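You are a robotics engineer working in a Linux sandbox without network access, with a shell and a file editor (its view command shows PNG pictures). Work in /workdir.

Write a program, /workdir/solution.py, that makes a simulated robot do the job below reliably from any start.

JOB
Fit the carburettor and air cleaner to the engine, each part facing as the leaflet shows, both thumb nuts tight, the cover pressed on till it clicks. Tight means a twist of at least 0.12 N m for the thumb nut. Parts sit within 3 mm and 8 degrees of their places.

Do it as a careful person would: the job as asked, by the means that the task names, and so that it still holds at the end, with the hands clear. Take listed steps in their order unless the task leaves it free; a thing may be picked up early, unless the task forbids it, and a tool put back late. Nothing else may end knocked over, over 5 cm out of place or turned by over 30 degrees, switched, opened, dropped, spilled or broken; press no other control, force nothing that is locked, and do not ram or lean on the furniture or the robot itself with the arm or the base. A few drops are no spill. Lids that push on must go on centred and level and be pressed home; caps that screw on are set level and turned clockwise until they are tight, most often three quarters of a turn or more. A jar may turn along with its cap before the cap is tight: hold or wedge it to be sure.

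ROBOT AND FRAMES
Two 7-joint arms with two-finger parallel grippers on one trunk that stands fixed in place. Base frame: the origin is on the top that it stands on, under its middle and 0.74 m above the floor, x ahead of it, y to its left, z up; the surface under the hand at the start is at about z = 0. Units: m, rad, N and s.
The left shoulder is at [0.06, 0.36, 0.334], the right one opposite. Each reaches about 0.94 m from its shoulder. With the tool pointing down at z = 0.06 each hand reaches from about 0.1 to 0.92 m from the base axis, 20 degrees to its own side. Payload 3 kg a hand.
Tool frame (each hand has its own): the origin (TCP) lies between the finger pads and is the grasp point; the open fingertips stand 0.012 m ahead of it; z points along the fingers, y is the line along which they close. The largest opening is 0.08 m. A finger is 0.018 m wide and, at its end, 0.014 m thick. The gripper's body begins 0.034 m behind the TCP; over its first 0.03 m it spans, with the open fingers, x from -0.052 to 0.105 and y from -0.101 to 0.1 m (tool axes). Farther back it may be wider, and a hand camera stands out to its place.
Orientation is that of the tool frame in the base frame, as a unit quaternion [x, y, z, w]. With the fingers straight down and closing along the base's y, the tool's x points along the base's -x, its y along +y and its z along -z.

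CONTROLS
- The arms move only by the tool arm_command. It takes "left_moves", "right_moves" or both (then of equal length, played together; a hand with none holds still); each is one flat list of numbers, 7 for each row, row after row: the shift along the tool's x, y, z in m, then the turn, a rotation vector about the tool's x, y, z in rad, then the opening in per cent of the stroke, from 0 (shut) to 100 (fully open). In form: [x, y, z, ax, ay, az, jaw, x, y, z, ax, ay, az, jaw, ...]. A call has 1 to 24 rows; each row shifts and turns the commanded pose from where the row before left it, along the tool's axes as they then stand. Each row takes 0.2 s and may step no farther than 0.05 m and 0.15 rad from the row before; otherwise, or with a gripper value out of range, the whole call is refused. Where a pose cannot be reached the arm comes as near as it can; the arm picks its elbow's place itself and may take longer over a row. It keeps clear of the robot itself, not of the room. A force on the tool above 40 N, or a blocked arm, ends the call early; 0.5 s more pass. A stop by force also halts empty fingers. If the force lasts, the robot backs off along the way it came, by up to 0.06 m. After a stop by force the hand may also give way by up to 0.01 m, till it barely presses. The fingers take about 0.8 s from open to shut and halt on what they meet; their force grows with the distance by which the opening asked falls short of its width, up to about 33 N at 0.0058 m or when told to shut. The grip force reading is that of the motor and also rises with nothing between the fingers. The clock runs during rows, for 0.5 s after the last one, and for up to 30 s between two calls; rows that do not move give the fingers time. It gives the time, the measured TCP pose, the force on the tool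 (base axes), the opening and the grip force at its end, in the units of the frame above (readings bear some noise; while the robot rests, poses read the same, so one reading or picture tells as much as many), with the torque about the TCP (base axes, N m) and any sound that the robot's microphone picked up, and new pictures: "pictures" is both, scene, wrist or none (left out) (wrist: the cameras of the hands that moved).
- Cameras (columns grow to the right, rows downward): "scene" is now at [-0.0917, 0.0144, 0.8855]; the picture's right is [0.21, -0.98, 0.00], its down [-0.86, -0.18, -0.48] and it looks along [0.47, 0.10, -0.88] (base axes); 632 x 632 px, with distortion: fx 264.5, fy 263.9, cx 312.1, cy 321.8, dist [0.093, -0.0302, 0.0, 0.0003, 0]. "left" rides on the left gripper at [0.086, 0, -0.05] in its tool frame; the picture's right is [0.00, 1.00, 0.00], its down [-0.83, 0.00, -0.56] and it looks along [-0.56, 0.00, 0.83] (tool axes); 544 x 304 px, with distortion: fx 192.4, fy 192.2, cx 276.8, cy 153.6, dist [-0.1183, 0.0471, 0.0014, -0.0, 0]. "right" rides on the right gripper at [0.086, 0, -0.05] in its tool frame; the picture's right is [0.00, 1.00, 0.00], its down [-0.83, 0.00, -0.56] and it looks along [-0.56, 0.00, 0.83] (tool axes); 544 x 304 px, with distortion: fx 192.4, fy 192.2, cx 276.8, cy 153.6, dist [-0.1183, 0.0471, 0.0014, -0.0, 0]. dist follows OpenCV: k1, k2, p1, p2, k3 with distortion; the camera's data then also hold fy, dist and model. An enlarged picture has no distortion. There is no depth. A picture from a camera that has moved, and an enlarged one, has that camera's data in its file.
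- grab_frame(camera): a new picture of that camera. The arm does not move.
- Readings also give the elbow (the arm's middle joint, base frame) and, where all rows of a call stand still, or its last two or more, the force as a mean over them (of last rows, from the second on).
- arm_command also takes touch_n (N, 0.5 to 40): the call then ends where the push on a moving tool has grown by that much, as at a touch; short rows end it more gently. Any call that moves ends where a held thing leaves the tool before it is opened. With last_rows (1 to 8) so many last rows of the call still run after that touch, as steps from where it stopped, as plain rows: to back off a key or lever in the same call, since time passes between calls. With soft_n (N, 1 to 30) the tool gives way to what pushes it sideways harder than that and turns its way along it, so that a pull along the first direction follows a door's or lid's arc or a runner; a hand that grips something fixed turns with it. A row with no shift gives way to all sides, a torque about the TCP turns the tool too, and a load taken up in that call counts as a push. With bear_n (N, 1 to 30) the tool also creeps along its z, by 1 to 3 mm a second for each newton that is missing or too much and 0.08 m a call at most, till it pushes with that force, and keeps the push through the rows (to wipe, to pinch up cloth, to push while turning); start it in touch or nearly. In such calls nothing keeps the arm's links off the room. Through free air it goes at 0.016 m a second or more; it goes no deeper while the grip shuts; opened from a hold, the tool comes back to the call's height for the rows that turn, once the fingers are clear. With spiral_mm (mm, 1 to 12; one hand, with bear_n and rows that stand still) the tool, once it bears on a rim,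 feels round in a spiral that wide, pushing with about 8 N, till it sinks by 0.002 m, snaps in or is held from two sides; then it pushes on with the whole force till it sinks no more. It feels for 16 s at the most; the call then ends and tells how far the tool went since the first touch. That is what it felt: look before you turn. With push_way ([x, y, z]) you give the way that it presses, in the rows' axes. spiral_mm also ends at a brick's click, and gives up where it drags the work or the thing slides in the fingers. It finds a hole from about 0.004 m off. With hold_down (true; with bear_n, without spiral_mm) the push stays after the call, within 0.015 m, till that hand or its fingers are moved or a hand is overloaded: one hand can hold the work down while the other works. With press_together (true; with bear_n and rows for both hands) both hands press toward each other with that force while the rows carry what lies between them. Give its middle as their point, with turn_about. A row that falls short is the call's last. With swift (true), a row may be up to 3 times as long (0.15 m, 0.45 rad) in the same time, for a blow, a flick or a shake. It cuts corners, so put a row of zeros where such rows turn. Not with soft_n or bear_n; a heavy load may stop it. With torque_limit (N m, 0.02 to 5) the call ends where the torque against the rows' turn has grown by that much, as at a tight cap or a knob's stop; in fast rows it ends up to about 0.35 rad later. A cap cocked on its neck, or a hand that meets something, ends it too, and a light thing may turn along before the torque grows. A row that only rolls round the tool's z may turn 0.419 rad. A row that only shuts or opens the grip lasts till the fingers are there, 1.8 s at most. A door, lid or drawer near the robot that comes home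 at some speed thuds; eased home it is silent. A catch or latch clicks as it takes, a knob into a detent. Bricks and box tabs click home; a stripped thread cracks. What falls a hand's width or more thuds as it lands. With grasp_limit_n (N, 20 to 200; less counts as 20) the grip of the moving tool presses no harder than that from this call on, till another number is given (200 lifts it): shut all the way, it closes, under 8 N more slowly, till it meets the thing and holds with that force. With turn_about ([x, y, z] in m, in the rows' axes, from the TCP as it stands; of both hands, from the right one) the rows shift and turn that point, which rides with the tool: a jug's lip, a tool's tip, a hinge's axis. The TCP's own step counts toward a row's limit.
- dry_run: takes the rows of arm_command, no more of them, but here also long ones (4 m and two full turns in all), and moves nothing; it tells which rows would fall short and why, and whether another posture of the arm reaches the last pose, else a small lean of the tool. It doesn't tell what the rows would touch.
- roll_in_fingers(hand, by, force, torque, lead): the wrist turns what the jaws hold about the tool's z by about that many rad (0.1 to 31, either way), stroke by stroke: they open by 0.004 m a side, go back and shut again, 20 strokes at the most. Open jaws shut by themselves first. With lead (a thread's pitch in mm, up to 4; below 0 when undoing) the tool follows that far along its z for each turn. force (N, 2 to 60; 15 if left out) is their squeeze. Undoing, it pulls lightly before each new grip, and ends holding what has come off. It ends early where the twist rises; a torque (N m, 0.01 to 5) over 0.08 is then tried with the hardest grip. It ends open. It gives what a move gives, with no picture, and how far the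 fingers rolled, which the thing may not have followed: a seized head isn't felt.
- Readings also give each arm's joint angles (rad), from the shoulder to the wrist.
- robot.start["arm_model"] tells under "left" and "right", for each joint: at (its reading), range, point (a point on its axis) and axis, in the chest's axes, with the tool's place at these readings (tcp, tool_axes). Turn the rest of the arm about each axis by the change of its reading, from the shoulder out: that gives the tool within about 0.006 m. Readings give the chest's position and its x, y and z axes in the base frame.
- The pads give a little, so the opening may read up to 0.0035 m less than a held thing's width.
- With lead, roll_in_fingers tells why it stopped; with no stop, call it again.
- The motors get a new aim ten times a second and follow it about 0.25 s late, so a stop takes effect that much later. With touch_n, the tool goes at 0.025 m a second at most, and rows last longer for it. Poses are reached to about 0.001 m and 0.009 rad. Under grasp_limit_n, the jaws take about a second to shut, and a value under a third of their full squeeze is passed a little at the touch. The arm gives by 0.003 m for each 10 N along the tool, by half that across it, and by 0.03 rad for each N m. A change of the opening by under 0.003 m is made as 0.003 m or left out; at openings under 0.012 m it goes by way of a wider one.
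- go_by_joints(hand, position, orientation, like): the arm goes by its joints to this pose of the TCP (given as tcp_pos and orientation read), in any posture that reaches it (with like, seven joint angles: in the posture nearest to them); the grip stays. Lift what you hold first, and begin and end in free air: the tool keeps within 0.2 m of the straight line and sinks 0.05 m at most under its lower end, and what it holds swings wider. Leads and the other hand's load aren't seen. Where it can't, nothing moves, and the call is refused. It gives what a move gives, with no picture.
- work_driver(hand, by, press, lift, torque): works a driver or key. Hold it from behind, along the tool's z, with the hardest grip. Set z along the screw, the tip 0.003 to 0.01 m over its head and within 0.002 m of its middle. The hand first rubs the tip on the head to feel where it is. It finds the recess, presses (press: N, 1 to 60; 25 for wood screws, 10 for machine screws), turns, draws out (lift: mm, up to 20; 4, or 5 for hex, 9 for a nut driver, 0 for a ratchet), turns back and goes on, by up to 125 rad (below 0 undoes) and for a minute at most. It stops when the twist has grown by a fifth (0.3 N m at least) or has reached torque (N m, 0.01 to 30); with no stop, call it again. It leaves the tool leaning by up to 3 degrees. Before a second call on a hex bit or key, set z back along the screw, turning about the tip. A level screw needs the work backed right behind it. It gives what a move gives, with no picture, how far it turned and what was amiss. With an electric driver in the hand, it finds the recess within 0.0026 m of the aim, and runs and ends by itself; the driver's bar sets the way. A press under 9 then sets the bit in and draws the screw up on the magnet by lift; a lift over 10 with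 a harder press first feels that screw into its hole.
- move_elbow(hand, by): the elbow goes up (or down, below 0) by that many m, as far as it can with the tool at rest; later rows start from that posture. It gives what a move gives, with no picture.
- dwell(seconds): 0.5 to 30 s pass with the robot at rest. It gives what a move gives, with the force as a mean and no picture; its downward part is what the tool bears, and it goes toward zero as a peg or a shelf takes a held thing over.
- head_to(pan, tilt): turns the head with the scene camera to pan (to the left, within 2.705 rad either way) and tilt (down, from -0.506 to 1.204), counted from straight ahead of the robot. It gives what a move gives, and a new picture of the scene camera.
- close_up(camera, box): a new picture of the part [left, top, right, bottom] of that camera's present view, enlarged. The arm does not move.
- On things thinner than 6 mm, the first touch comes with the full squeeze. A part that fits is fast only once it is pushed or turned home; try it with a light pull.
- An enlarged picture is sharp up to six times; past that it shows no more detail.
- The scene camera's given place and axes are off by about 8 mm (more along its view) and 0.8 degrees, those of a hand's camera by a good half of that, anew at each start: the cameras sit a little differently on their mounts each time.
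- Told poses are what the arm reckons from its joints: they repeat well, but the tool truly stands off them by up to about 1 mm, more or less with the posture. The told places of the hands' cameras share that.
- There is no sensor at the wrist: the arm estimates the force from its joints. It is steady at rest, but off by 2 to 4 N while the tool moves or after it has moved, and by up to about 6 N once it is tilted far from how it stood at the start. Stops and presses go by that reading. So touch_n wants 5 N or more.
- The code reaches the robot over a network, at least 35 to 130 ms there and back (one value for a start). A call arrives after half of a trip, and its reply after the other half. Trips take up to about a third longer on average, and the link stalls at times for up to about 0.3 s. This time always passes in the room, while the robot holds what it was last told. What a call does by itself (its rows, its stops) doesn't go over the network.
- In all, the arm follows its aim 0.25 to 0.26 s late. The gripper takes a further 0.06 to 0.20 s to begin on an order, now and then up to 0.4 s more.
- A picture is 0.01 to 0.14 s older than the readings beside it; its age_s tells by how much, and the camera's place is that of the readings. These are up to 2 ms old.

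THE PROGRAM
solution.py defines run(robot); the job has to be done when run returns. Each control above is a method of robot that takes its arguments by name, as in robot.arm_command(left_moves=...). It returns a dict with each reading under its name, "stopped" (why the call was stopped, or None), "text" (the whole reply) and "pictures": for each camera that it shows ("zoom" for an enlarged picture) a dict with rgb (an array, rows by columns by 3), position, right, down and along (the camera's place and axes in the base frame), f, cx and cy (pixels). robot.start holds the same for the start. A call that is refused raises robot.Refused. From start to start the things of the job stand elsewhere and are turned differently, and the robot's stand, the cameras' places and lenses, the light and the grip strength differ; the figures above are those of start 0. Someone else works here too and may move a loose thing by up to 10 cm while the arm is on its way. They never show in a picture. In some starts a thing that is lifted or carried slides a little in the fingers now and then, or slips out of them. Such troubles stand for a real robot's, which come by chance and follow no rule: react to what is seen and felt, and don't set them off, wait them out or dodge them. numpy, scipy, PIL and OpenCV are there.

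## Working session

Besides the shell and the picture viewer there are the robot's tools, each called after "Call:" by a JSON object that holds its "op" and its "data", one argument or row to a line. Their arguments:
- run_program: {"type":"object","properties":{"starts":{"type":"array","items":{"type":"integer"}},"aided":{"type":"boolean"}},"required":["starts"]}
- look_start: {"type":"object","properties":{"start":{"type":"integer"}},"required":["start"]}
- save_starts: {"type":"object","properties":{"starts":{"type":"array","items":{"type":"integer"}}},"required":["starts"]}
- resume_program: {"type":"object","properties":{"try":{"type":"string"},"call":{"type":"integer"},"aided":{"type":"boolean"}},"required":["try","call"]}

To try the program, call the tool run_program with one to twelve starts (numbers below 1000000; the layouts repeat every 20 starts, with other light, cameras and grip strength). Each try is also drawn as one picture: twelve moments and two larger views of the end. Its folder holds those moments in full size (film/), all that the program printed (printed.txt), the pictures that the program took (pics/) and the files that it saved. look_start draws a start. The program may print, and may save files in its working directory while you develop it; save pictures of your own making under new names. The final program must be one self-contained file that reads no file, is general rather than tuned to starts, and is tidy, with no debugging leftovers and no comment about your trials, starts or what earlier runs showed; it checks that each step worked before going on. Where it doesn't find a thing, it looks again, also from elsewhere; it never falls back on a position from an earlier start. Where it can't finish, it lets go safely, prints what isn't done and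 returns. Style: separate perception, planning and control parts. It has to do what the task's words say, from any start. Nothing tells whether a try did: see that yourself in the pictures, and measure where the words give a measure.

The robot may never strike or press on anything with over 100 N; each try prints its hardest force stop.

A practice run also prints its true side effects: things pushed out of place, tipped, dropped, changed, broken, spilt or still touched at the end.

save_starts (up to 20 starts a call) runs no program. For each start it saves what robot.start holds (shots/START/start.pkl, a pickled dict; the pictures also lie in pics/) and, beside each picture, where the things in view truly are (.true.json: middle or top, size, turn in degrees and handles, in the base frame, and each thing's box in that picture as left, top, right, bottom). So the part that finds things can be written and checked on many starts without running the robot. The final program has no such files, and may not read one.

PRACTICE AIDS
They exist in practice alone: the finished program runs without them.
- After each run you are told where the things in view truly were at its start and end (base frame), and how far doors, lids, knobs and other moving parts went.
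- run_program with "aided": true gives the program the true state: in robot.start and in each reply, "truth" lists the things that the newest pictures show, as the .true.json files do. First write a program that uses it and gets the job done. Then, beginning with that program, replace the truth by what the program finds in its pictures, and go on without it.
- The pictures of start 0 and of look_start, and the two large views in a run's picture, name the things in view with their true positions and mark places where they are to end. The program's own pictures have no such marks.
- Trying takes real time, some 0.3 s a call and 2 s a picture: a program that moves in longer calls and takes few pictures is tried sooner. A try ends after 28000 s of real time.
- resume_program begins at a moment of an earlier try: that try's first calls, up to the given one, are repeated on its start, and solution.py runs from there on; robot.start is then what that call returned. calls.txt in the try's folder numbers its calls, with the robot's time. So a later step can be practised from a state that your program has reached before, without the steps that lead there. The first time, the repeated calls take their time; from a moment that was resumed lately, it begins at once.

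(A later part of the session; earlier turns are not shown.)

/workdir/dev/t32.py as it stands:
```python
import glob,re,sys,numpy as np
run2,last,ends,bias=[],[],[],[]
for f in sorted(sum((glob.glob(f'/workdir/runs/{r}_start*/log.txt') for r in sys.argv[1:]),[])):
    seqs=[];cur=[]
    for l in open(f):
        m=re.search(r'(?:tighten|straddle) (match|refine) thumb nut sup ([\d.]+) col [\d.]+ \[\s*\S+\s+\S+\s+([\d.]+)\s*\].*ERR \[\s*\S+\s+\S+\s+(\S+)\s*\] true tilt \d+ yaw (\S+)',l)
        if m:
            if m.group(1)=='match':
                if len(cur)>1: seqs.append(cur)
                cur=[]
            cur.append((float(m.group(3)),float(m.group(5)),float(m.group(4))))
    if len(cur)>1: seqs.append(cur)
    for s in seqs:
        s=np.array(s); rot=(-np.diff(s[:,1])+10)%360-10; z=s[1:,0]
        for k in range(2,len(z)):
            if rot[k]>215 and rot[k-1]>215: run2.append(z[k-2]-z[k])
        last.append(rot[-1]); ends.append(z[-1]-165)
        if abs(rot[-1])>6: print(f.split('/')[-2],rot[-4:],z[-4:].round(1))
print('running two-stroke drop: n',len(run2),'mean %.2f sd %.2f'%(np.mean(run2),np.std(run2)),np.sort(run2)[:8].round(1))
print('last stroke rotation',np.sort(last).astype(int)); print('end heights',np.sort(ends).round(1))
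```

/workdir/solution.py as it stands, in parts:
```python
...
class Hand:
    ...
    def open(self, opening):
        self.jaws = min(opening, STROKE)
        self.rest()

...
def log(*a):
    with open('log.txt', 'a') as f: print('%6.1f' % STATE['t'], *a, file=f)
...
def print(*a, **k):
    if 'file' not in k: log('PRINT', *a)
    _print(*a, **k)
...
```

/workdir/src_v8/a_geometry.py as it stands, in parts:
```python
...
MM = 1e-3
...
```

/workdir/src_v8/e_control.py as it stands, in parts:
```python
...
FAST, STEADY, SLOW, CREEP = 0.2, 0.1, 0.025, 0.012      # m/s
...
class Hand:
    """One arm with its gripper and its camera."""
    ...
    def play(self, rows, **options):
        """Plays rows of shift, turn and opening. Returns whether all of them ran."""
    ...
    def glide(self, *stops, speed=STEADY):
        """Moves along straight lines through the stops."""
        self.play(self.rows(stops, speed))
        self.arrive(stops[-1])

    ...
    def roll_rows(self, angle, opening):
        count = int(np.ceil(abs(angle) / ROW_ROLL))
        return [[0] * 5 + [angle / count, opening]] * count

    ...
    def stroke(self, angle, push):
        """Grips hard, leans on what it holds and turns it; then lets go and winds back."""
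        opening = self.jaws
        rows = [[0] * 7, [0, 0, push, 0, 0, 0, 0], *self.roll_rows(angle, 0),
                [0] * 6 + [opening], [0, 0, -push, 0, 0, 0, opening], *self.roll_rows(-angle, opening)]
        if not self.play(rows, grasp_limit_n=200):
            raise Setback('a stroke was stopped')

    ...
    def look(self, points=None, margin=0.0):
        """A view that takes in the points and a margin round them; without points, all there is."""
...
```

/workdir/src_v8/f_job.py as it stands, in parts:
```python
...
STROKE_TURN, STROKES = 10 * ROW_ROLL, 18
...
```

Call:
{"op": "run_program", "data": {
  "starts": [137,145,146,150,153,154,155,156,158,160,162,164],
  "aided": true
}}

```text
start 137: the program ran to its end; ended at 670 s after 500 calls; force stops 0; side effects: none; picture: runs/032_start137/film.png
truly, at the start (base frame, m): intake gasket middle [0.29, 0.075, 0.02], turned -90.0 degrees; insulator block middle [0.176, 0.044, 0.008], turned 55.0 degrees; baffle plate middle [0.299, 0.265, 0.031], turned -90.0 degrees; intake gasket middle [0.37, 0.075, 0.02], turned -90.0 degrees; new carburettor middle [0.421, 0.219, 0.027], turned 78.0 degrees; filter base middle [0.465, -0.292, 0.017], turned -5.0 degrees; pleated element middle [0.491, -0.456, 0.026], turned 50.0 degrees; pre-filter sleeve middle [0.288, -0.29, 0.025], turned -90.0 degrees; thumb nut middle [0.233, -0.058, 0.019], turned 115.0 degrees; thumb nut middle [0.178, -0.143, 0.009], turned -46.0 degrees; filter cover middle [0.249, -0.465, 0.037], turned -25.0 degrees; intake leaflet middle [0.649, -0.072, 0.133], turned -91.0 degrees; short engine middle [0.375, -0.095, 0.09], turned -90.0 degrees
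truly, at the end (base frame, m): filter base middle [0.376, -0.1, 0.16], turned 90.0 degrees; filter cover middle [0.376, -0.1, 0.185], turned 61.0 degrees; short engine middle [0.375, -0.095, 0.09], turned -90.0 degrees; intake kit board middle [0.375, -0.1, 0.01], turned -90.0 degrees; intake leaflet middle [0.649, -0.072, 0.133], turned -91.0 degrees; towel middle [0.338, 0.454, 0.022], its own corners [[0.307, 0.536, 0.003], [0.23, 0.459, 0.008], [0.449, 0.398, 0.003], [0.395, 0.524, 0.021]], 25% lying open
thumb nut: it is no longer where it was
The carburettor and the air cleaner are fitted.

start 145: the program ran to its end; ended at 642 s after 490 calls; force stops 1, the hardest at 46 N; side effects: none; picture: runs/032_start145/film.png
truly, at the start (base frame, m): intake gasket middle [0.29, 0.075, 0.02], turned -90.0 degrees; insulator block middle [0.22, 0.06, 0.017], turned -25.0 degrees; baffle plate middle [0.299, 0.265, 0.031], turned -90.0 degrees; intake gasket middle [0.37, 0.075, 0.02], turned -90.0 degrees; new carburettor middle [0.38, 0.163, 0.027], turned 158.0 degrees; filter base middle [0.437, -0.295, 0.017], turned -90.0 degrees; pleated element middle [0.5, -0.462, 0.026], turned -45.0 degrees; pre-filter sleeve middle [0.288, -0.29, 0.025], turned -90.0 degrees; thumb nut middle [0.256, -0.016, 0.019], turned 81.0 degrees; thumb nut middle [0.207, -0.146, 0.009], turned -154.0 degrees; filter cover middle [0.255, -0.476, 0.036], turned 25.0 degrees; intake leaflet middle [0.644, -0.018, 0.133], turned -90.0 degrees
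truly, at the end (base frame, m): filter base middle [0.375, -0.099, 0.16], turned -90.0 degrees; filter cover middle [0.375, -0.099, 0.185], turned 150.0 degrees; short engine middle [0.375, -0.095, 0.09], turned -90.0 degrees; intake kit board middle [0.375, -0.1, 0.01], turned -90.0 degrees; intake leaflet middle [0.644, -0.018, 0.133], turned -90.0 degrees; towel middle [0.338, 0.454, 0.022], its own corners [[0.307, 0.536, 0.003], [0.23, 0.459, 0.008], [0.449, 0.398, 0.003], [0.395, 0.524, 0.021]], 25% lying open
The carburettor and the air cleaner are fitted.

start 146: the program ran to its end; ended at 653 s after 499 calls; force stops 1, the hardest at 40 N; side effects: none; picture: runs/032_start146/film.png
truly, at the start (base frame, m): intake gasket middle [0.29, 0.225, 0.02], turned -90.0 degrees; insulator block middle [0.168, 0.203, 0.008], turned 176.0 degrees; baffle plate middle [0.299, 0.415, 0.031], turned -90.0 degrees; intake gasket middle [0.37, 0.225, 0.02], turned -90.0 degrees; new carburettor middle [0.46, 0.392, 0.027], turned -107.0 degrees; filter base middle [0.437, -0.145, 0.017], turned -90.0 degrees; pleated element middle [0.503, -0.282, 0.026], turned 12.0 degrees; pre-filter sleeve middle [0.288, -0.14, 0.025], turned -90.0 degrees; thumb nut middle [0.442, 0.271, 0.019], turned 10.0 degrees; thumb nut middle [0.18, 0.026, 0.009], turned 162.0 degrees; filter cover middle [0.27, -0.319, 0.038], turned -19.0 degrees; intake leaflet middle [0.652, 0.042, 0.133], turned -89.0 degrees; short engine middle [0.375, 0.055, 0.09], turned -90.0 degrees; intake kit board middle [0.375, 0.05, 0.01], turned -90.0 degrees; towel middle [0.338, 0.604, 0.022], its own corners [[0.307, 0.686, 0.003], [0.23, 0.609, 0.008], [0.449, 0.548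, 0.003], [0.395, 0.674, 0.021]], 25% lying open
truly, at the end (base frame, m): intake gasket middle [0.375, 0.05, 0.099], turned -90.0 degrees; new carburettor middle [0.369, 0.052, 0.136], turned -90.0 degrees; filter base middle [0.376, 0.05, 0.16], turned -90.0 degrees; pleated element middle [0.376, 0.05, 0.173], turned 55.0 degrees; thumb nut middle [0.375, 0.072, 0.165], turned -49.0 degrees; filter cover middle [0.376, 0.05, 0.185], turned 62.0 degrees; short engine middle [0.375, 0.055, 0.09], turned -90.0 degrees; intake kit board middle [0.375, 0.05, 0.01], turned -90.0 degrees; intake leaflet middle [0.652, 0.042, 0.133], turned -89.0 degrees; towel middle [0.338, 0.604, 0.022], its own corners [[0.307, 0.686, 0.003], [0.23, 0.609, 0.008], [0.449, 0.548, 0.003], [0.395, 0.674, 0.021]], 25% lying open
The carburettor and the air cleaner are fitted.

start 150: the program ran to its end; ended at 664 s after 503 calls; force stops 1, the hardest at 45 N; side effects: none; picture: runs/032_start150/film.png
truly, at the start (base frame, m): intake gasket middle [0.29, 0.325, 0.02], turned -90.0 degrees; insulator block middle [0.247, 0.443, 0.018], turned -173.0 degrees; baffle plate middle [0.299, 0.515, 0.031], turned -90.0 degrees; intake gasket middle [0.37, 0.325, 0.02], turned -90.0 degrees; new carburettor middle [0.444, 0.398, 0.027], turned 71.0 degrees; filter base middle [0.457, -0.045, 0.017], turned 1.0 degrees; pleated element middle [0.457, -0.217, 0.026], turned -147.0 degrees; pre-filter sleeve middle [0.288, -0.04, 0.025], turned -90.0 degrees; thumb nut middle [0.272, 0.252, 0.019], turned -76.0 degrees; thumb nut middle [0.27, 0.16, 0.019], turned -115.0 degrees; filter cover middle [0.195, -0.211, 0.034], turned 136.0 degrees; intake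 leaflet middle [0.645, 0.227, 0.133], turned -90.0 degrees; short engine middle [0.375, 0.155, 0.09], turned -90.0 degrees; intake kit board middle [0.375, 0.15, 0.01], turned -90.0 degrees; towel middle [0.338, 0.704, 0.022], its own corners [[0.307, 0.786, 0.003], [0.23, 0.709, 0.008], [0.449, 0.648, 0.003], [0.395, 0.774, 0.021]], 25% lying open
truly, at the end (base frame, m): intake gasket middle [0.375, 0.149, 0.099], turned -90.0 degrees; insulator block middle [0.375, 0.15, 0.108], turned 89.0 degrees; baffle plate middle [0.375, 0.15, 0.128], turned -90.0 degrees; intake gasket middle [0.376, 0.15, 0.118], turned 90.0 degrees; new carburettor middle [0.369, 0.152, 0.136], turned -90.0 degrees; filter base middle [0.376, 0.15, 0.16], turned 90.0 degrees; thumb nut middle [0.375, 0.172, 0.165], turned 10.0 degrees; thumb nut middle [0.375, 0.128, 0.165], turned -160.0 degrees; filter cover middle [0.376, 0.15, 0.185], turned 97.0 degrees; short engine middle [0.375, 0.155, 0.09], turned -90.0 degrees; intake kit board middle [0.375, 0.15, 0.01], turned -90.0 degrees; intake leaflet middle [0.645, 0.227, 0.133], turned -90.0 degrees
thumb nut: it is no longer where it was
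thumb nut: the arm fell short
The carburettor and the air cleaner are fitted.

start 153: the program ran to its end; ended at 701 s after 533 calls; force stops 1, the hardest at 45 N; side effects: none; picture: runs/032_start153/film.png
truly, at the start (base frame, m): intake gasket middle [0.29, 0.225, 0.02], turned -90.0 degrees; insulator block middle [0.209, 0.316, 0.014], turned -43.0 degrees; baffle plate middle [0.299, 0.415, 0.031], turned -90.0 degrees; intake gasket middle [0.37, 0.225, 0.02], turned -90.0 degrees; new carburettor middle [0.427, 0.361, 0.027], turned -44.0 degrees; filter base middle [0.437, -0.145, 0.017], turned -90.0 degrees; pleated element middle [0.469, -0.331, 0.026], turned -60.0 degrees; pre-filter sleeve middle [0.278, -0.132, 0.025], turned 16.0 degrees; thumb nut middle [0.247, 0.145, 0.019], turned -126.0 degrees; thumb nut middle [0.236, 0.041, 0.019], turned -146.0 degrees; filter cover middle [0.268, -0.366, 0.035], turned 31.0 degrees; intake leaflet middle [0.647, 0.017, 0.133], turned -90.0 degrees; short engine middle [0.375, 0.055, 0.09], turned -90.0 degrees; intake kit board middle [0.375, 0.05, 0.01], turned -90.0 degrees
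truly, at the end (base frame, m): new carburettor middle [0.369, 0.052, 0.136], turned -90.0 degrees; filter base middle [0.376, 0.05, 0.16], turned -90.0 degrees; filter cover middle [0.376, 0.05, 0.185], turned 116.0 degrees; short engine middle [0.375, 0.055, 0.09], turned -90.0 degrees; intake kit board middle [0.375, 0.05, 0.01], turned -90.0 degrees; intake leaflet middle [0.647, 0.017, 0.133], turned -90.0 degrees; towel middle [0.338, 0.604, 0.022], its own corners [[0.307, 0.686, 0.003], [0.23, 0.609, 0.008], [0.449, 0.548, 0.003], [0.395, 0.674, 0.021]], 25% lying open
insulator block: the insulator block had to be laid out afresh
filter cover: stopped in row 4 (right hand): the held thing left the tool
The carburettor and the air cleaner are fitted.

start 154: the program ran to its end; ended at 693 s after 518 calls; force stops 1, the hardest at 44 N; side effects: none; picture: runs/032_start154/film.png
truly, at the start (base frame, m): intake gasket middle [0.29, 0.225, 0.02], turned -90.0 degrees; insulator block middle [0.214, 0.399, 0.014], turned -78.0 degrees; baffle plate middle [0.299, 0.415, 0.031], turned -90.0 degrees; intake gasket middle [0.37, 0.225, 0.02], turned -90.0 degrees; new carburettor middle [0.475, 0.357, 0.027], turned -40.0 degrees; filter base middle [0.437, -0.145, 0.017], turned -90.0 degrees; pleated element middle [0.521, -0.294, 0.026], turned 57.0 degrees; pre-filter sleeve middle [0.288, -0.14, 0.025], turned -90.0 degrees; thumb nut middle [0.253, 0.131, 0.019], turned 75.0 degrees; thumb nut middle [0.167, -0.121, 0.009], turned 9.0 degrees; filter cover middle [0.293, -0.377, 0.036], turned -16.0 degrees; intake leaflet middle [0.64, 0.069, 0.133], turned -89.0 degrees; towel middle [0.338, 0.604, 0.022], its own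 corners [[0.307, 0.686, 0.003], [0.23, 0.609, 0.008], [0.449, 0.548, 0.003], [0.395, 0.674, 0.021]], 25% lying open
truly, at the end (base frame, m): new carburettor middle [0.369, 0.053, 0.136], turned -90.0 degrees; filter base middle [0.376, 0.05, 0.16], turned -90.0 degrees; filter cover middle [0.376, 0.05, 0.185], turned 70.0 degrees; short engine middle [0.375, 0.055, 0.09], turned -90.0 degrees; intake kit board middle [0.375, 0.05, 0.01], turned -90.0 degrees; intake leaflet middle [0.64, 0.069, 0.133], turned -89.0 degrees; towel middle [0.338, 0.604, 0.022], its own corners [[0.307, 0.686, 0.003], [0.23, 0.609, 0.008], [0.449, 0.548, 0.003], [0.395, 0.674, 0.021]], 25% lying open
insulator block: it lies otherwise than it seemed
insulator block: the insulator block had to be laid out afresh
The carburettor and the air cleaner are fitted.

start 155: the program ran to its end; ended at 666 s after 502 calls; force stops 1, the hardest at 45 N; side effects: none; picture: runs/032_start155/film.png
truly, at the start (base frame, m): intake gasket middle [0.29, 0.225, 0.02], turned -90.0 degrees; insulator block middle [0.259, 0.327, 0.018], turned 37.0 degrees; baffle plate middle [0.299, 0.415, 0.031], turned -90.0 degrees; intake gasket middle [0.37, 0.225, 0.02], turned -90.0 degrees; new carburettor middle [0.488, 0.348, 0.027], turned -156.0 degrees; filter base middle [0.437, -0.145, 0.017], turned -90.0 degrees; pleated element middle [0.463, -0.307, 0.026], turned -172.0 degrees; pre-filter sleeve middle [0.288, -0.14, 0.025], turned -90.0 degrees; thumb nut middle [0.366, 0.37, 0.019], turned 46.0 degrees; thumb nut middle [0.247, 0.028, 0.019], turned -79.0 degrees; filter cover middle [0.238, -0.366, 0.034], turned 91.0 degrees; intake leaflet middle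 [0.64, 0.034, 0.133], turned -91.0 degrees; short engine middle [0.375, 0.055, 0.09], turned -90.0 degrees; intake kit board middle [0.375, 0.05, 0.01], turned -90.0 degrees; towel middle [0.338, 0.604, 0.022], its own corners [[0.307, 0.686, 0.003], [0.23, 0.609, 0.008], [0.449, 0.548, 0.003], [0.395, 0.674, 0.021]], 25% lying open
truly, at the end (base frame, m): intake gasket middle [0.375, 0.05, 0.099], turned -90.0 degrees; baffle plate middle [0.374, 0.05, 0.128], turned -91.0 degrees; intake gasket middle [0.375, 0.05, 0.118], turned -91.0 degrees; new carburettor middle [0.369, 0.052, 0.136], turned -91.0 degrees; filter base middle [0.375, 0.05, 0.16], turned -91.0 degrees; thumb nut middle [0.375, 0.072, 0.165], turned -49.0 degrees; filter cover middle [0.375, 0.05, 0.185], turned -176.0 degrees; short engine middle [0.375, 0.055, 0.09], turned -90.0 degrees; intake kit board middle [0.375, 0.05, 0.01], turned -90.0 degrees; intake leaflet middle [0.64, 0.034, 0.133], turned -91.0 degrees; towel middle [0.338, 0.604, 0.022], its own corners [[0.307, 0.686, 0.003], [0.23, 0.609, 0.008], [0.449, 0.548, 0.003], [0.395, 0.674, 0.021]], 25% lying open
The carburettor and the air cleaner are fitted.

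start 156: the program ran to its end; ended at 721 s after 518 calls; force stops 1, the hardest at 44 N; side effects: none; picture: runs/032_start156/film.png
truly, at the start (base frame, m): intake gasket middle [0.29, 0.225, 0.02], turned -90.0 degrees; insulator block middle [0.184, 0.168, 0.008], turned -69.0 degrees; baffle plate middle [0.299, 0.415, 0.031], turned -90.0 degrees; intake gasket middle [0.37, 0.225, 0.02], turned -90.0 degrees; new carburettor middle [0.43, 0.366, 0.027], turned 79.0 degrees; filter base middle [0.437, -0.145, 0.017], turned -90.0 degrees; pleated element middle [0.508, -0.342, 0.024], turned 42.0 degrees; pre-filter sleeve middle [0.306, -0.136, 0.025], turned -5.0 degrees; thumb nut middle [0.287, 0.132, 0.019], turned -2.0 degrees; thumb nut middle [0.194, 0.059, 0.009], turned -163.0 degrees; filter cover middle [0.305, -0.341, 0.038], turned -162.0 degrees; intake leaflet middle [0.652, -0.002, 0.133], turned -91.0 degrees
truly, at the end (base frame, m): new carburettor middle [0.369, 0.052, 0.136], turned -90.0 degrees; filter base middle [0.376, 0.051, 0.16], turned -90.0 degrees; filter cover middle [0.376, 0.051, 0.185], turned -71.0 degrees; short engine middle [0.375, 0.055, 0.09], turned -90.0 degrees; intake kit board middle [0.375, 0.05, 0.01], turned -90.0 degrees; intake leaflet middle [0.652, -0.002, 0.133], turned -91.0 degrees; towel middle [0.338, 0.604, 0.022], its own corners [[0.307, 0.686, 0.003], [0.23, 0.609, 0.008], [0.449, 0.548, 0.003], [0.395, 0.674, 0.021]], 25% lying open
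carburettor: it is no longer where it was
The carburettor and the air cleaner are fitted.

start 158: the program ran to its end; ended at 655 s after 487 calls; force stops 1, the hardest at 42 N; side effects: none; picture: runs/032_start158/film.png
truly, at the start (base frame, m): intake gasket middle [0.29, 0.225, 0.02], turned -90.0 degrees; insulator block middle [0.216, 0.177, 0.015], turned -107.0 degrees; baffle plate middle [0.299, 0.415, 0.031], turned -90.0 degrees; intake gasket middle [0.37, 0.225, 0.02], turned -90.0 degrees; new carburettor middle [0.461, 0.28, 0.027], turned -33.0 degrees; filter base middle [0.437, -0.145, 0.017], turned -90.0 degrees; pleated element middle [0.532, -0.318, 0.025], turned -81.0 degrees; pre-filter sleeve middle [0.288, -0.14, 0.025], turned -90.0 degrees; thumb nut middle [0.28, 0.132, 0.019], turned -108.0 degrees; thumb nut middle [0.274, 0.044, 0.019], turned 93.0 degrees; filter cover middle [0.242, -0.34, 0.035], turned -19.0 degrees; intake leaflet middle [0.647, 0.031, 0.133], turned -90.0 degrees; short engine middle [0.375, 0.055, 0.09], turned -90.0 degrees; intake kit board middle [0.375, 0.05, 0.01], turned -90.0 degrees
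truly, at the end (base frame, m): intake gasket middle [0.375, 0.051, 0.118], turned -90.0 degrees; new carburettor middle [0.368, 0.053, 0.136], turned -90.0 degrees; filter base middle [0.376, 0.05, 0.16], turned -90.0 degrees; pleated element middle [0.376, 0.049, 0.173], turned 9.0 degrees; filter cover middle [0.376, 0.05, 0.185], turned 63.0 degrees; short engine middle [0.375, 0.055, 0.09], turned -90.0 degrees; intake kit board middle [0.375, 0.05, 0.01], turned -90.0 degrees; intake leaflet middle [0.647, 0.031, 0.133], turned -90.0 degrees; towel middle [0.338, 0.604, 0.022], its own corners [[0.307, 0.686, 0.003], [0.23, 0.609, 0.008], [0.449, 0.548, 0.003], [0.395, 0.674, 0.021]], 25% lying open
The carburettor and the air cleaner are fitted.

start 160: the program ran to its end; ended at 657 s after 503 calls; force stops 0; side effects: none; picture: runs/032_start160/film.png
truly, at the start (base frame, m): intake gasket middle [0.29, 0.325, 0.02], turned -90.0 degrees; baffle plate middle [0.299, 0.515, 0.031], turned -90.0 degrees; intake gasket middle [0.37, 0.325, 0.02], turned -90.0 degrees; new carburettor middle [0.456, 0.409, 0.027], turned 158.0 degrees; filter base middle [0.437, -0.045, 0.017], turned -90.0 degrees; pleated element middle [0.458, -0.244, 0.026], turned -144.0 degrees; pre-filter sleeve middle [0.288, -0.04, 0.025], turned -90.0 degrees; thumb nut middle [0.206, 0.206, 0.008], turned -90.0 degrees; thumb nut middle [0.185, 0.012, 0.009], turned -80.0 degrees; filter cover middle [0.224, -0.217, 0.035], turned 141.0 degrees; intake leaflet middle [0.643, 0.186, 0.133], turned -89.0 degrees; short engine middle [0.375, 0.155, 0.09], turned -90.0 degrees; intake kit board middle [0.375, 0.15, 0.01], turned -90.0 degrees; towel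 middle [0.338, 0.704, 0.022], its own corners [[0.307, 0.786, 0.003], [0.23, 0.709, 0.008], [0.449, 0.648, 0.003], [0.395, 0.774, 0.021]], 25% lying open
truly, at the end (base frame, m): baffle plate middle [0.375, 0.149, 0.128], turned -90.0 degrees; intake gasket middle [0.375, 0.149, 0.099], turned 90.0 degrees; new carburettor middle [0.369, 0.152, 0.136], turned -90.0 degrees; filter base middle [0.375, 0.15, 0.16], turned -90.0 degrees; pleated element middle [0.458, -0.244, 0.026], turned -144.0 degrees; pre-filter sleeve middle [0.288, -0.04, 0.025], turned -90.0 degrees; thumb nut middle [0.375, 0.128, 0.165], turned -15.0 degrees; thumb nut middle [0.097, -0.079, 0.008], turned -46.0 degrees; filter cover middle [0.224, -0.217, 0.035], turned 141.0 degrees; short engine middle [0.375, 0.155, 0.09], turned -90.0 degrees; intake leaflet middle [0.643, 0.186, 0.133], turned -89.0 degrees; intake kit board middle [0.375, 0.15, 0.01], turned -90.0 degrees
insulator block: stopped in row 6 (left hand): the held thing left the tool
filter base: it is not in the fingers as it should be
filter base: it needs a fresh grip
thumb nut: it lies otherwise than it seemed
thumb nut: it lies otherwise than it seemed
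thumb nut: the thumb nut had to be laid out afresh
thumb nut: the thumb nut had to be laid out afresh
thumb nut: stopped in row 5 (right hand): the held thing left the tool
Stopped: the thumb nut is not to be found. Not fitted: thumb nut, filter element, pre-filter sleeve, filter cover.

start 162: the program ran to its end; ended at 765 s after 562 calls; force stops 0; side effects: none; picture: runs/032_start162/film.png
truly, at the start (base frame, m): intake gasket middle [0.29, 0.225, 0.02], turned -90.0 degrees; insulator block middle [0.217, 0.388, 0.015], turned 115.0 degrees; baffle plate middle [0.299, 0.415, 0.031], turned -90.0 degrees; intake gasket middle [0.37, 0.225, 0.02], turned -90.0 degrees; new carburettor middle [0.428, 0.365, 0.027], turned 95.0 degrees; filter base middle [0.437, -0.145, 0.017], turned -90.0 degrees; pleated element middle [0.462, -0.328, 0.026], turned 109.0 degrees; pre-filter sleeve middle [0.233, -0.131, 0.025], turned 93.0 degrees; thumb nut middle [0.286, 0.106, 0.019], turned -172.0 degrees; thumb nut middle [0.229, -0.039, 0.019], turned -91.0 degrees; filter cover middle [0.254, -0.317, 0.037], turned 65.0 degrees; intake leaflet middle [0.648, 0.048, 0.133], turned -92.0 degrees; towel middle [0.338, 0.604, 0.022], its own corners [[0.307, 0.686, 0.003], [0.23, 0.609, 0.008], [0.449, 0.548, 0.003], [0.395, 0.674, 0.021]], 25% lying open; short engine middle [0.375, 0.055, 0.09], turned -90.0 degrees
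truly, at the end (base frame, m): intake gasket middle [0.375, 0.051, 0.099], turned -90.0 degrees; new carburettor middle [0.369, 0.053, 0.136], turned -90.0 degrees; filter base middle [0.376, 0.05, 0.16], turned -90.0 degrees; filter cover middle [0.376, 0.05, 0.185], turned 146.0 degrees; short engine middle [0.375, 0.055, 0.09], turned -90.0 degrees; intake kit board middle [0.375, 0.05, 0.01], turned -90.0 degrees; intake leaflet middle [0.648, 0.048, 0.133], turned -92.0 degrees; towel middle [0.338, 0.604, 0.022], its own corners [[0.307, 0.686, 0.003], [0.23, 0.609, 0.008], [0.449, 0.548, 0.003], [0.395, 0.674, 0.021]], 25% lying open
gasket: stopped in row 1 (left hand): the held thing left the tool
insulator block: the insulator block had to be laid out afresh
carburettor: stopped (left hand): the held thing left the tool
filter cover: the arm fell short
The carburettor and the air cleaner are fitted.

start 164: the program ran to its end; ended at 690 s after 524 calls; force stops 1, the hardest at 46 N; side effects: none; picture: runs/032_start164/film.png
truly, at the start (base frame, m): intake gasket middle [0.29, 0.125, 0.02], turned -90.0 degrees; insulator block middle [0.22, 0.259, 0.016], turned -110.0 degrees; baffle plate middle [0.299, 0.315, 0.031], turned -90.0 degrees; intake gasket middle [0.37, 0.125, 0.02], turned -90.0 degrees; new carburettor middle [0.441, 0.238, 0.027], turned 149.0 degrees; filter base middle [0.437, -0.245, 0.017], turned -90.0 degrees; pleated element middle [0.471, -0.375, 0.026], turned 74.0 degrees; pre-filter sleeve middle [0.288, -0.24, 0.025], turned -90.0 degrees; thumb nut middle [0.33, 0.256, 0.019], turned 81.0 degrees; thumb nut middle [0.174, -0.205, 0.009], turned -173.0 degrees; filter cover middle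 [0.259, -0.398, 0.038], turned -136.0 degrees; intake leaflet middle [0.643, -0.029, 0.133], turned -91.0 degrees; short engine middle [0.375, -0.045, 0.09], turned -90.0 degrees; intake kit board middle [0.375, -0.05, 0.01], turned -90.0 degrees
truly, at the end (base frame, m): filter base middle [0.376, -0.05, 0.16], turned -90.0 degrees; filter cover middle [0.376, -0.05, 0.185], turned -92.0 degrees; short engine middle [0.375, -0.045, 0.09], turned -90.0 degrees; intake kit board middle [0.375, -0.05, 0.01], turned -90.0 degrees; intake leaflet middle [0.643, -0.029, 0.133], turned -91.0 degrees; towel middle [0.338, 0.504, 0.022], its own corners [[0.307, 0.586, 0.003], [0.23, 0.509, 0.008], [0.449, 0.448, 0.003], [0.395, 0.574, 0.021]], 25% lying open
insulator block: the insulator block had to be laid out afresh
The carburettor and the air cleaner are fitted.
```

```bash
cd /workdir && cp solution_final_030.bak solution.py; cat > dev/t38.py <<'E'
import glob,sys,numpy as np
from numpy import nan
rows=[]
for f in sorted(glob.glob('/workdir/runs/032_start*/log.txt')):
    for l in open(f):
        if ' TWIST ' in l:
            d=eval(l.split('TWIST',1)[1]); fr,h=np.array(d['free']),np.array(d['held'])
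            rows.append((d['grip'],h.mean()-fr.mean(),h.mean(),fr.mean(),h.std(),fr.std(),d['reached']))
            print(f.split('/')[-2],'grip %.1f twist %.3f (held %.3f free %.3f sd %.2f %.2f)'%rows[-1][:6],d['yaws'],d['reached'])
R=np.array(rows,float); k=(R[:,1]*R[:,0]).sum()/(R[:,0]**2).sum(); se=np.std(R[:,1]-k*R[:,0],ddof=1)/np.sqrt((R[:,0]**2).sum())
print('n',len(R),'twist per N %.5f +- %.5f'%(k,se),'-> 28 N: %.3f'%(28*k),'reached',R[:,6].sum(),'free mean %.3f'%R[:,3].mean())
w=R[:,0]<31.5; print('weak',w.sum(),R[w,0].mean(),R[w,1].mean(),R[w,1].std(ddof=1)/np.sqrt(w.sum()))
E
python3 dev/t38.py; python3 dev/t32.py 032
```

```text
032_start137 grip 30.0 twist 0.034 (held -0.086 free -0.120 sd 0.06 0.08) (24.0, 22.0, 22.0) True
032_start137 grip 30.0 twist 0.080 (held -0.028 free -0.107 sd 0.10 0.06) (10.0, 9.0, 8.0) False
032_start145 grip 29.4 twist 0.039 (held 0.058 free 0.019 sd 0.09 0.07) (-23.0, -26.0, -26.0) True
032_start145 grip 29.7 twist 0.055 (held 0.066 free 0.011 sd 0.08 0.07) (103.0, 102.0, 102.0) True
032_start146 grip 28.1 twist 0.040 (held -0.008 free -0.048 sd 0.13 0.08) (107.0, 103.0, 103.0) False
032_start146 grip 28.2 twist 0.045 (held 0.043 free -0.001 sd 0.08 0.07) (-48.0, -49.0, -49.0) True
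032_start150 grip 30.3 twist 0.036 (held -0.003 free -0.039 sd 0.09 0.07) (-158.0, -160.0, -160.0) True
032_start150 grip 30.0 twist 0.004 (held 0.021 free 0.017 sd 0.10 0.09) (12.0, 11.0, 10.0) False
032_start153 grip 43.1 twist 0.078 (held 0.078 free 0.001 sd 0.08 0.06) (-116.0, -118.0, -118.0) True
032_start153 grip 42.8 twist 0.083 (held -0.034 free -0.117 sd 0.09 0.07) (173.0, 172.0, 172.0) True
032_start154 grip 37.2 twist 0.040 (held 0.097 free 0.058 sd 0.10 0.06) (16.0, 14.0, 14.0) True
032_start154 grip 37.0 twist 0.073 (held -0.004 free -0.076 sd 0.10 0.08) (43.0, 42.0, 42.0) True
032_start155 grip 29.1 twist 0.026 (held -0.052 free -0.077 sd 0.08 0.07) (179.0, 178.0, 177.0) False
032_start155 grip 28.9 twist 0.082 (held -0.045 free -0.127 sd 0.06 0.08) (-48.0, -49.0, -49.0) True
032_start156 grip 35.4 twist 0.081 (held 0.091 free 0.010 sd 0.06 0.08) (77.0, 75.0, 75.0) True
032_start156 grip 35.2 twist 0.073 (held 0.078 free 0.004 sd 0.09 0.09) (140.0, 139.0, 139.0) True
032_start158 grip 36.2 twist 0.067 (held 0.083 free 0.016 sd 0.08 0.05) (-179.0, 179.0, 179.0) True
032_start158 grip 35.8 twist 0.096 (held 0.122 free 0.027 sd 0.12 0.06) (-20.0, -21.0, -21.0) True
032_start160 grip 45.0 twist 0.121 (held 0.110 free -0.010 sd 0.10 0.09) (-13.0, -15.0, -15.0) True
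032_start162 grip 34.0 twist 0.023 (held 0.066 free 0.043 sd 0.10 0.07) (-98.0, -101.0, -101.0) True
032_start162 grip 34.0 twist 0.033 (held 0.045 free 0.013 sd 0.11 0.06) (-105.0, -107.0, -106.0) True
032_start164 grip 39.8 twist 0.087 (held 0.249 free 0.162 sd 0.12 0.09) (172.0, 169.0, 169.0) True
032_start164 grip 39.9 twist 0.096 (held 0.214 free 0.118 sd 0.10 0.11) (16.0, 15.0, 15.0) True
n 23 twist per N 0.00180 +- 0.00014 -> 28 N: 0.050 reached 19.0 free mean -0.010
weak 10 29.394999999999992 0.0439 0.007428847674961289
running two-stroke drop: n 161 mean 1.31 sd 0.15 [0.8 0.8 1.  1.  1.  1.1 1.1 1.1]
last stroke rotation [0 0 0 0 0 0 0 0 0 0 0 1 1 1 1 1 1 1 1 1 1 1 2]
end heights [0.5 0.6 0.7 0.8 0.8 0.9 0.9 0.9 0.9 1.  1.  1.  1.1 1.2 1.2 1.3 1.3 1.3
 1.3 1.4 1.4 1.4 1.4]
```

```bash
cd /workdir && n=$(grep -n "===== thumb nut" runs/032_start160/log.txt | tail -1 | cut -d: -f1); tail -n +$n runs/032_start160/log.txt | grep -v "seek identify" | cut -c1-250 | head -120
```

```text
 561.9 ===== thumb nut cpu 31.9 real 1528
 561.9 PLAN thumb nut right angle 0 relpitch 0 tilt 1 cost 1.09 [ 1.2 -0.4  0.   2.6  0.   1.  -0.9]
 564.5 #411 r go_ 0  p [187.6  10.4 299.7] F [-1.9 -0.4  2.2] w 24.8 g 0 q [ 1.2 -0.4  0.   2.6  0.   1.  -0.9] 
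 566.2 #413 r arm 5  p [188.7  10.5 108.5] F [-2.7 -0.9  2.4] w 28.1 g 0 q [ 1.2  0.   0.1  2.7  0.   0.4 -0.9] 
 566.2    v116 close_in track thumb nut sup 0.99 col 0.81 [185.1  11.4  10.3] tilt 0.0 yaw 1.8 ERR [ 0.1 -0.6  1.3] true tilt 0 yaw -80.0
 569.4 #415 r arm 13 {'touch_n': 11.0} p [185.2  12.   45.4] F [-3.9 -0.1  2.6] w 28.1 g 0 q [ 1.2  0.3  0.   2.7 -0.   0.2 -0.9] 
 569.4    v117 close_in track thumb nut sup 1.00 col 0.69 [184.9  12.    9.2] tilt 0.0 yaw 1.8 ERR [-0.1 -0.   0.2] true tilt 0 yaw -80.0
 569.4    v117 <genexpr> refine thumb nut sup 1.00 col 0.69 [184.8  12.1   9.1] tilt 0.3 yaw 1.6 ERR [-0.2  0.1  0.1] true tilt 0 yaw -80.0
 569.4    v117 <genexpr> refine thumb nut sup 1.00 col 0.69 [184.8  12.1   9.1] tilt 0.3 yaw 1.6 ERR [-0.2  0.1  0.1] true tilt 0 yaw -80.0
 569.4    v117 close_in settle thumb nut sup 1.00 col 0.69 [184.8  12.1   9.1] tilt 0.0 yaw 1.6 ERR [-0.2  0.1  0.1] true tilt 0 yaw -80.0
 570.6 #417 r arm 2  p [185.2  13.1  39.1] F [-3.2 -0.9  2.5] w 28.1 g 0 q [ 1.2  0.3  0.   2.7 -0.   0.1 -0.9] 
 571.9 #418 r arm 4 {'touch_n': 7.0} p [184.3  11.8  19.3] F [-4.4 -0.4  4.6] w 28.1 g 0 q [ 1.2  0.4  0.   2.7 -0.   0.1 -0.8] 
 573.1 #419 r arm 2 {'grasp_limit_n': 200} p [184.3  11.8  19.3] F [-4.2 -0.3  4.8] w 15.1 g 45 q [ 1.2  0.4  0.   2.7 -0.   0.1 -0.8] 
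 573.8 #420 r arm 1  p [184.2  11.9  31.5] F [-1.5 -1.4  1.3] w 15.1 g 46 q [ 1.2  0.3  0.   2.7 -0.   0.1 -0.8] 
 575.2 #421 r arm 7  p [187.9  10.6 209.1] F [-2.6 -1.9  1. ] w 0.0 g 35 q [ 1.2 -0.3  0.   2.7  0.   0.7 -0.9] heard: thud | stopped in row 5 (right hand): the held thing left the tool; the commanded pose is now the measured one
 575.2 PRINT thumb nut: stopped in row 5 (right hand): the held thing left the tool
 576.2 #422 r arm 2  p [187.9  10.7 209.5] F [-2.8 -2.7  1.3] w 0.0 g 34 q [ 1.2 -0.3  0.   2.7  0.   0.7 -0.9] 
 577.5 #423 r arm 2  p [187.9  10.7 209.4] F [-2.8 -2.7  1.3] w 7.9 g 0 q [ 1.2 -0.3  0.   2.7  0.   0.7 -0.9] 
 579.1 #424 r arm 5  p [187.5   9.8 299.6] F [-3.6 -0.3  1.4] w 7.9 g 0 q [ 1.2 -0.4  0.1  2.6  0.   1.  -0.9] 
 581.9 #425 r go_ 0  p [365.  -90.5 419.9] F [-2.8  0.3  1.8] w 7.9 g 0 q [ 0.7 -0.3 -0.   2.1  0.2  1.6  0.6] 
 585.4 #427 r go_ 0  p [ 299.7 -660.1  380.2] F [-2.9  1.4  0.8] w 7.9 g 0 q [-0.9 -0.5  0.   2.5  0.   1.2 -0. ] 
 587.5 #428 l go_ 0  p [364.6 389.9 420.1] F [0.6 1.7 0.2] w 27.7 g 0 q [-0.1 -0.6  0.   2.3 -0.   1.7 -0.1] 
 589.7 #434 l go_ 0  p [329.5 199.7 419.5] F [-0.7  2.  -0.4] w 27.7 g 0 q [ 0.3 -0.6  0.1  2.4  0.2  1.7  0.4] 
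 592.8 #437 l go_ 0  p [299.  660.1 379.8] F [ 0.8 -1.4  0.7] w 27.7 g 0 q [-0.9 -0.5  0.   2.5  0.   1.2 -0. ] 
 596.7 #438 r go_ 0  p [329.6 100.1 420.1] F [ 0.  -0.1  1.6] w 7.9 g 0 q [0.7 0.  0.2 1.8 0.3 1.5 0.9] 
 600.4 #440 r go_ 0  p [ 299.  -660.3  380.2] F [-1.3 -1.   1.3] w 7.9 g 0 q [-0.9 -0.5  0.   2.5  0.   1.2 -0. ] 
 601.9 #441 l go_ 0  p [330.1 569.3 420.3] F [-0.6  1.9 -0.1] w 27.7 g 0 q [-0.6 -0.5  0.   2.3 -0.2  1.6 -0.5] 
 604.1 #447 l go_ 0  p [299.7 660.  379.7] F [ 1.3 -2.6  0. ] w 27.7 g 0 q [-0.9 -0.5  0.   2.5  0.   1.2 -0. ] 
 606.5 #448 r go_ 0  p [ 329.8 -269.4  419.9] F [-4.5 -1.6  0.1] w 7.9 g 0 q [ 0.1 -0.6  0.1  2.4  0.1  1.7  0.2] 
 608.7 #451 r go_ 0  p [449.7   0.1 419.9] F [-1.3  1.3  2.3] w 7.9 g 0 q [0.6 0.1 0.1 1.7 0.2 1.6 0.6] 
 612.2 #453 r go_ 0  p [ 299.2 -660.1  379.6] F [-1.8  1.4  2.1] w 7.9 g 0 q [-0.9 -0.5  0.   2.5  0.   1.2 -0. ] 
 614.6 #454 l go_ 0  p [450.1 299.2 419.8] F [ 0.2  3.8 -2.1] w 27.7 g 0 q [ 0.1 -0.3  0.1  2.1  0.1  1.7  0.1] 
 617.1 #456 l go_ 0  p [299.3 660.1 379.8] F [ 1.9 -0.6  0.7] w 27.7 g 0 q [-0.9 -0.5  0.   2.5  0.   1.2 -0. ] 
 620.4 #457 r go_ 0  p [364.8 -89.7 420.1] F [-2.2  0.4  2.2] w 7.9 g 0 q [ 0.6 -0.3 -0.   2.1  0.2  1.6  0.6] 
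 624.3 #461 r go_ 0  p [ 300.2 -659.9  379.8] F [-1.9  0.   2. ] w 7.9 g 0 q [-0.9 -0.5  0.   2.5  0.   1.2 -0. ] 
 626.5 #462 l go_ 0  p [364.8 389.8 420.1] F [ 0.8  2.4 -0.4] w 27.7 g 0 q [-0.1 -0.6  0.   2.3 -0.   1.7 -0.1] 
 628.6 #467 l go_ 0  p [330.  199.8 419.7] F [ 0.8  1.3 -0.1] w 27.7 g 0 q [ 0.3 -0.6  0.1  2.4  0.2  1.7  0.4] 
 632.5 #475 l go_ 0  p [299.7 660.1 379.6] F [ 1.9 -0.4 -1. ] w 27.7 g 0 q [-0.9 -0.5  0.   2.5  0.   1.2 -0. ] 
 636.3 #476 r go_ 0  p [329.6  99.9 420. ] F [-2.2  0.7  1.1] w 7.9 g 0 q [0.8 0.  0.2 1.8 0.3 1.5 0.9] 
 640.8 #482 r go_ 0  p [ 299.6 -660.3  380.6] F [-1.8  0.2  1.4] w 7.9 g 0 q [-0.9 -0.5  0.   2.5  0.   1.2 -0. ] 
 642.3 #483 l go_ 0  p [330.3 569.8 420.6] F [-1.   2.6  0.3] w 27.7 g 0 q [-0.6 -0.5  0.   2.3 -0.2  1.6 -0.5] 
 644.0 #485 l go_ 0  p [300.3 659.8 379.4] F [ 1.1 -1.8 -0.1] w 27.7 g 0 q [-0.9 -0.5  0.   2.5  0.   1.2 -0. ] 
 646.4 #486 r go_ 0  p [ 329.5 -269.5  419.9] F [-3.  -0.4  2.2] w 7.9 g 0 q [ 0.1 -0.6  0.1  2.4  0.1  1.7  0.2] 
 648.9 #490 r go_ 0  p [450.1   0.8 419.9] F [-2.5  1.2  1. ] w 7.9 g 0 q [0.6 0.1 0.1 1.7 0.2 1.6 0.7] 
 653.1 #496 r go_ 0  p [ 299.8 -660.3  380. ] F [-3.  -1.7  1.1] w 7.9 g 0 q [-0.9 -0.5  0.   2.5  0.   1.2 -0. ] 
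 655.5 #497 l go_ 0  p [449.8 299.6 420.3] F [-0.2  1.4  0. ] w 27.7 g 0 q [ 0.1 -0.3  0.1  2.1  0.1  1.7  0.1] 
 655.5 PRINT Stopped: the thumb nut is not to be found. Not fitted: thumb nut, filter element, pre-filter sleeve, filter cover.
 655.5 END cpu 39.2 real 1624
```

```bash
cd /workdir; n=$(grep -n "TWIST" runs/032_start146/log.txt | head -1 | cut -d: -f1); sed -n "$((n-56)),$((n-44))p" runs/032_start146/log.txt | cut -c1-220; grep -n -E "^(30[0-9]|31[0-9]) " runs/032_start146/calls.txt | tr '\n' ';'
cat > dev/x12_base.py <<'E'
# experiments on a seated nut, resumed with the hand straddling it
class Probe:
    def __init__(s, robot, side):
        robot.start['pictures'] = robot.grab_frame(camera=side)['pictures']
        s.hand = h = Hand(robot, side); h.jaws = 0.026; s.home = h.pose.copy(); s.top = 0.1735
        s.spot = np.r_[h.pose[:2, 3], 0.165]
    def yaw(s):
        T = [t for t in s.hand.look(s.spot, 0.018).truth or [] if t['name'] == 'thumb nut']
        return min(T, key=lambda t: np.linalg.norm(s.spot - t['centre']))['yaw'] if T else np.nan
    def at(s, depth):
        t = s.home.copy(); t[2, 3] = s.top + 0.012 - depth * MM; s.hand.glide(t, speed=SLOW)
    def depth(s): return (s.top + 0.012 - s.hand.pose[2, 3]) / MM
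_note = Hand.note
def note(self, reply, aim=None):
    _note(self, reply, aim); self.twist, self.squeeze, self.force = reply[self.side + '_ft_torque'][2], reply[self.side + '_grip_force'], np.array(reply[self.side + '_force'])
Hand.note = note
E
cat > dev/x12.py <<'E'
def _run(robot):
    p = Probe(robot, SIDE); h = p.hand; o = h.jaws
    print('start yaw', p.yaw(), 'depth %.1f' % p.depth())
    for k in range(2): h.stroke(STROKE_TURN, MM); print('plain', p.yaw())
    for depth, push in ((4.5, 4), (4.5, 6.5), (4.5, 6.5), (3.5, 8)):
        p.at(depth)
        h.play([[0] * 7, [0, 0, push / 2 * MM, 0, 0, 0, 0], [0, 0, push / 2 * MM, 0, 0, 0, 0]], grasp_limit_n=200); a = (p.depth(), h.force[2])
        h.play(h.roll_rows(STROKE_TURN, 0)); b = (p.depth(), h.force[2], h.opening / MM, h.squeeze)
        h.play([[0, 0, -push * MM, 0, 0, 0, 0], [0] * 6 + [o], *h.roll_rows(-STROKE_TURN, o)])
        print('depth', depth, 'push', push, 'before %.1f mm %.0f N' % a, 'after %.1f mm %.0f N w %.1f g %.0f' % b, 'yaw', p.yaw(), h.stopped)
E
```

```text
 309.1    v89 tighten refine thumb nut sup 1.00 col 0.65 [375.4  28.4 166.9] tilt 0.0 yaw -89.7 ERR [0.4 0.4 0.9] true tilt 0 yaw 46.0
 315.1 #251 r arm 24 {'grasp_limit_n': 200} p [374.   27.7 175.7] F [ 0.8 -0.6 -2.4] w 26.2 g 0 q [ 0.6  0.1  0.2  2.4 -0.   0.6 -2.8] 
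 315.1    v90 tighten refine thumb nut sup 1.00 col 0.64 [375.3  28.4 166.4] tilt 0.0 yaw -89.7 ERR [0.3 0.4 1.4] true tilt 0 yaw 169.0
 321.1 #253 r arm 24 {'grasp_limit_n': 200} p [374.3  28.4 175.8] F [ 3.  -0.6 -1.5] w 25.9 g 0 q [ 0.6  0.1  0.3  2.4 -0.   0.6 -2.8] 
 321.1    v91 tighten refine thumb nut sup 1.00 col 0.63 [375.4  28.4 165.9] tilt 0.0 yaw -89.7 ERR [0.4 0.4 0.9] true tilt 0 yaw 109.0
 327.3 #255 r arm 24 {'grasp_limit_n': 200} p [374.2  27.9 175.8] F [ 0.6  0.8 -2.1] w 25.9 g 0 q [ 0.6  0.1  0.3  2.4 -0.   0.6 -2.8] 
 327.3    v92 tighten refine thumb nut sup 0.99 col 0.65 [375.3  28.4 166.1] tilt 0.0 yaw -89.7 ERR [0.3 0.4 1.1] true tilt 0 yaw 107.0
 333.1 #257 r arm 24 {'grasp_limit_n': 200} p [374.2  28.4 175.6] F [ 1.   0.4 -1.7] w 25.9 g 0 q [ 0.7  0.1  0.2  2.4 -0.   0.6 -2.9] 
 333.1    v93 tighten refine thumb nut sup 1.00 col 0.64 [375.3  28.5 166.1] tilt 0.0 yaw -89.7 ERR [0.3 0.5 1.1] true tilt 0 yaw 107.0
 334.0 #260 r arm 1  p [375.   27.7 175.5] F [ 1.1  1.7 -2.9] w 25.9 g 0 q [ 0.7  0.1  0.1  2.4 -0.   0.6 -2.4] 
 334.8 #261 r arm 1  p [374.3  28.1 175.7] F [ 1.5  0.6 -0.7] w 25.9 g 0 q [ 0.8  0.1  0.1  2.4 -0.   0.6 -2. ] 
 335.5 #262 r arm 1  p [374.6  27.8 175.6] F [ 0.3  0.8 -4. ] w 25.9 g 0 q [ 0.8  0.1  0.1  2.4 -0.   0.6 -1.6] 
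 336.3 #263 r arm 1  p [374.6  27.9 175.5] F [ 1.4  0.6 -1.8] w 25.9 g 0 q [ 0.8  0.1  0.1  2.4 -0.   0.6 -1.2] 
300:300 371.4 s arm_command;301:301 372.3 s arm_command;302:302 373.0 s arm_command;303:303 373.8 s arm_command;304:304 374.5 s arm_command;305:305 377.5 s arm_command;306:306 377.5 s close_up;307:307 392.1 s roll_in_fingers;308:308 392.2 s close_up;309:309 396.4 s arm_command;310:310 400.2 s go_by_joints;311:311 402.8 s go_by_joints;312:312 402.9 s dry_run;313:313 404.4 s arm_command;314:314 404.5 s close_up;315:315 407.3 s arm_command;316:316 407.4 s close_up;317:317 408.4 s arm_command;318:318 410.0 s arm_command;319:319 411.1 s arm_command;
```

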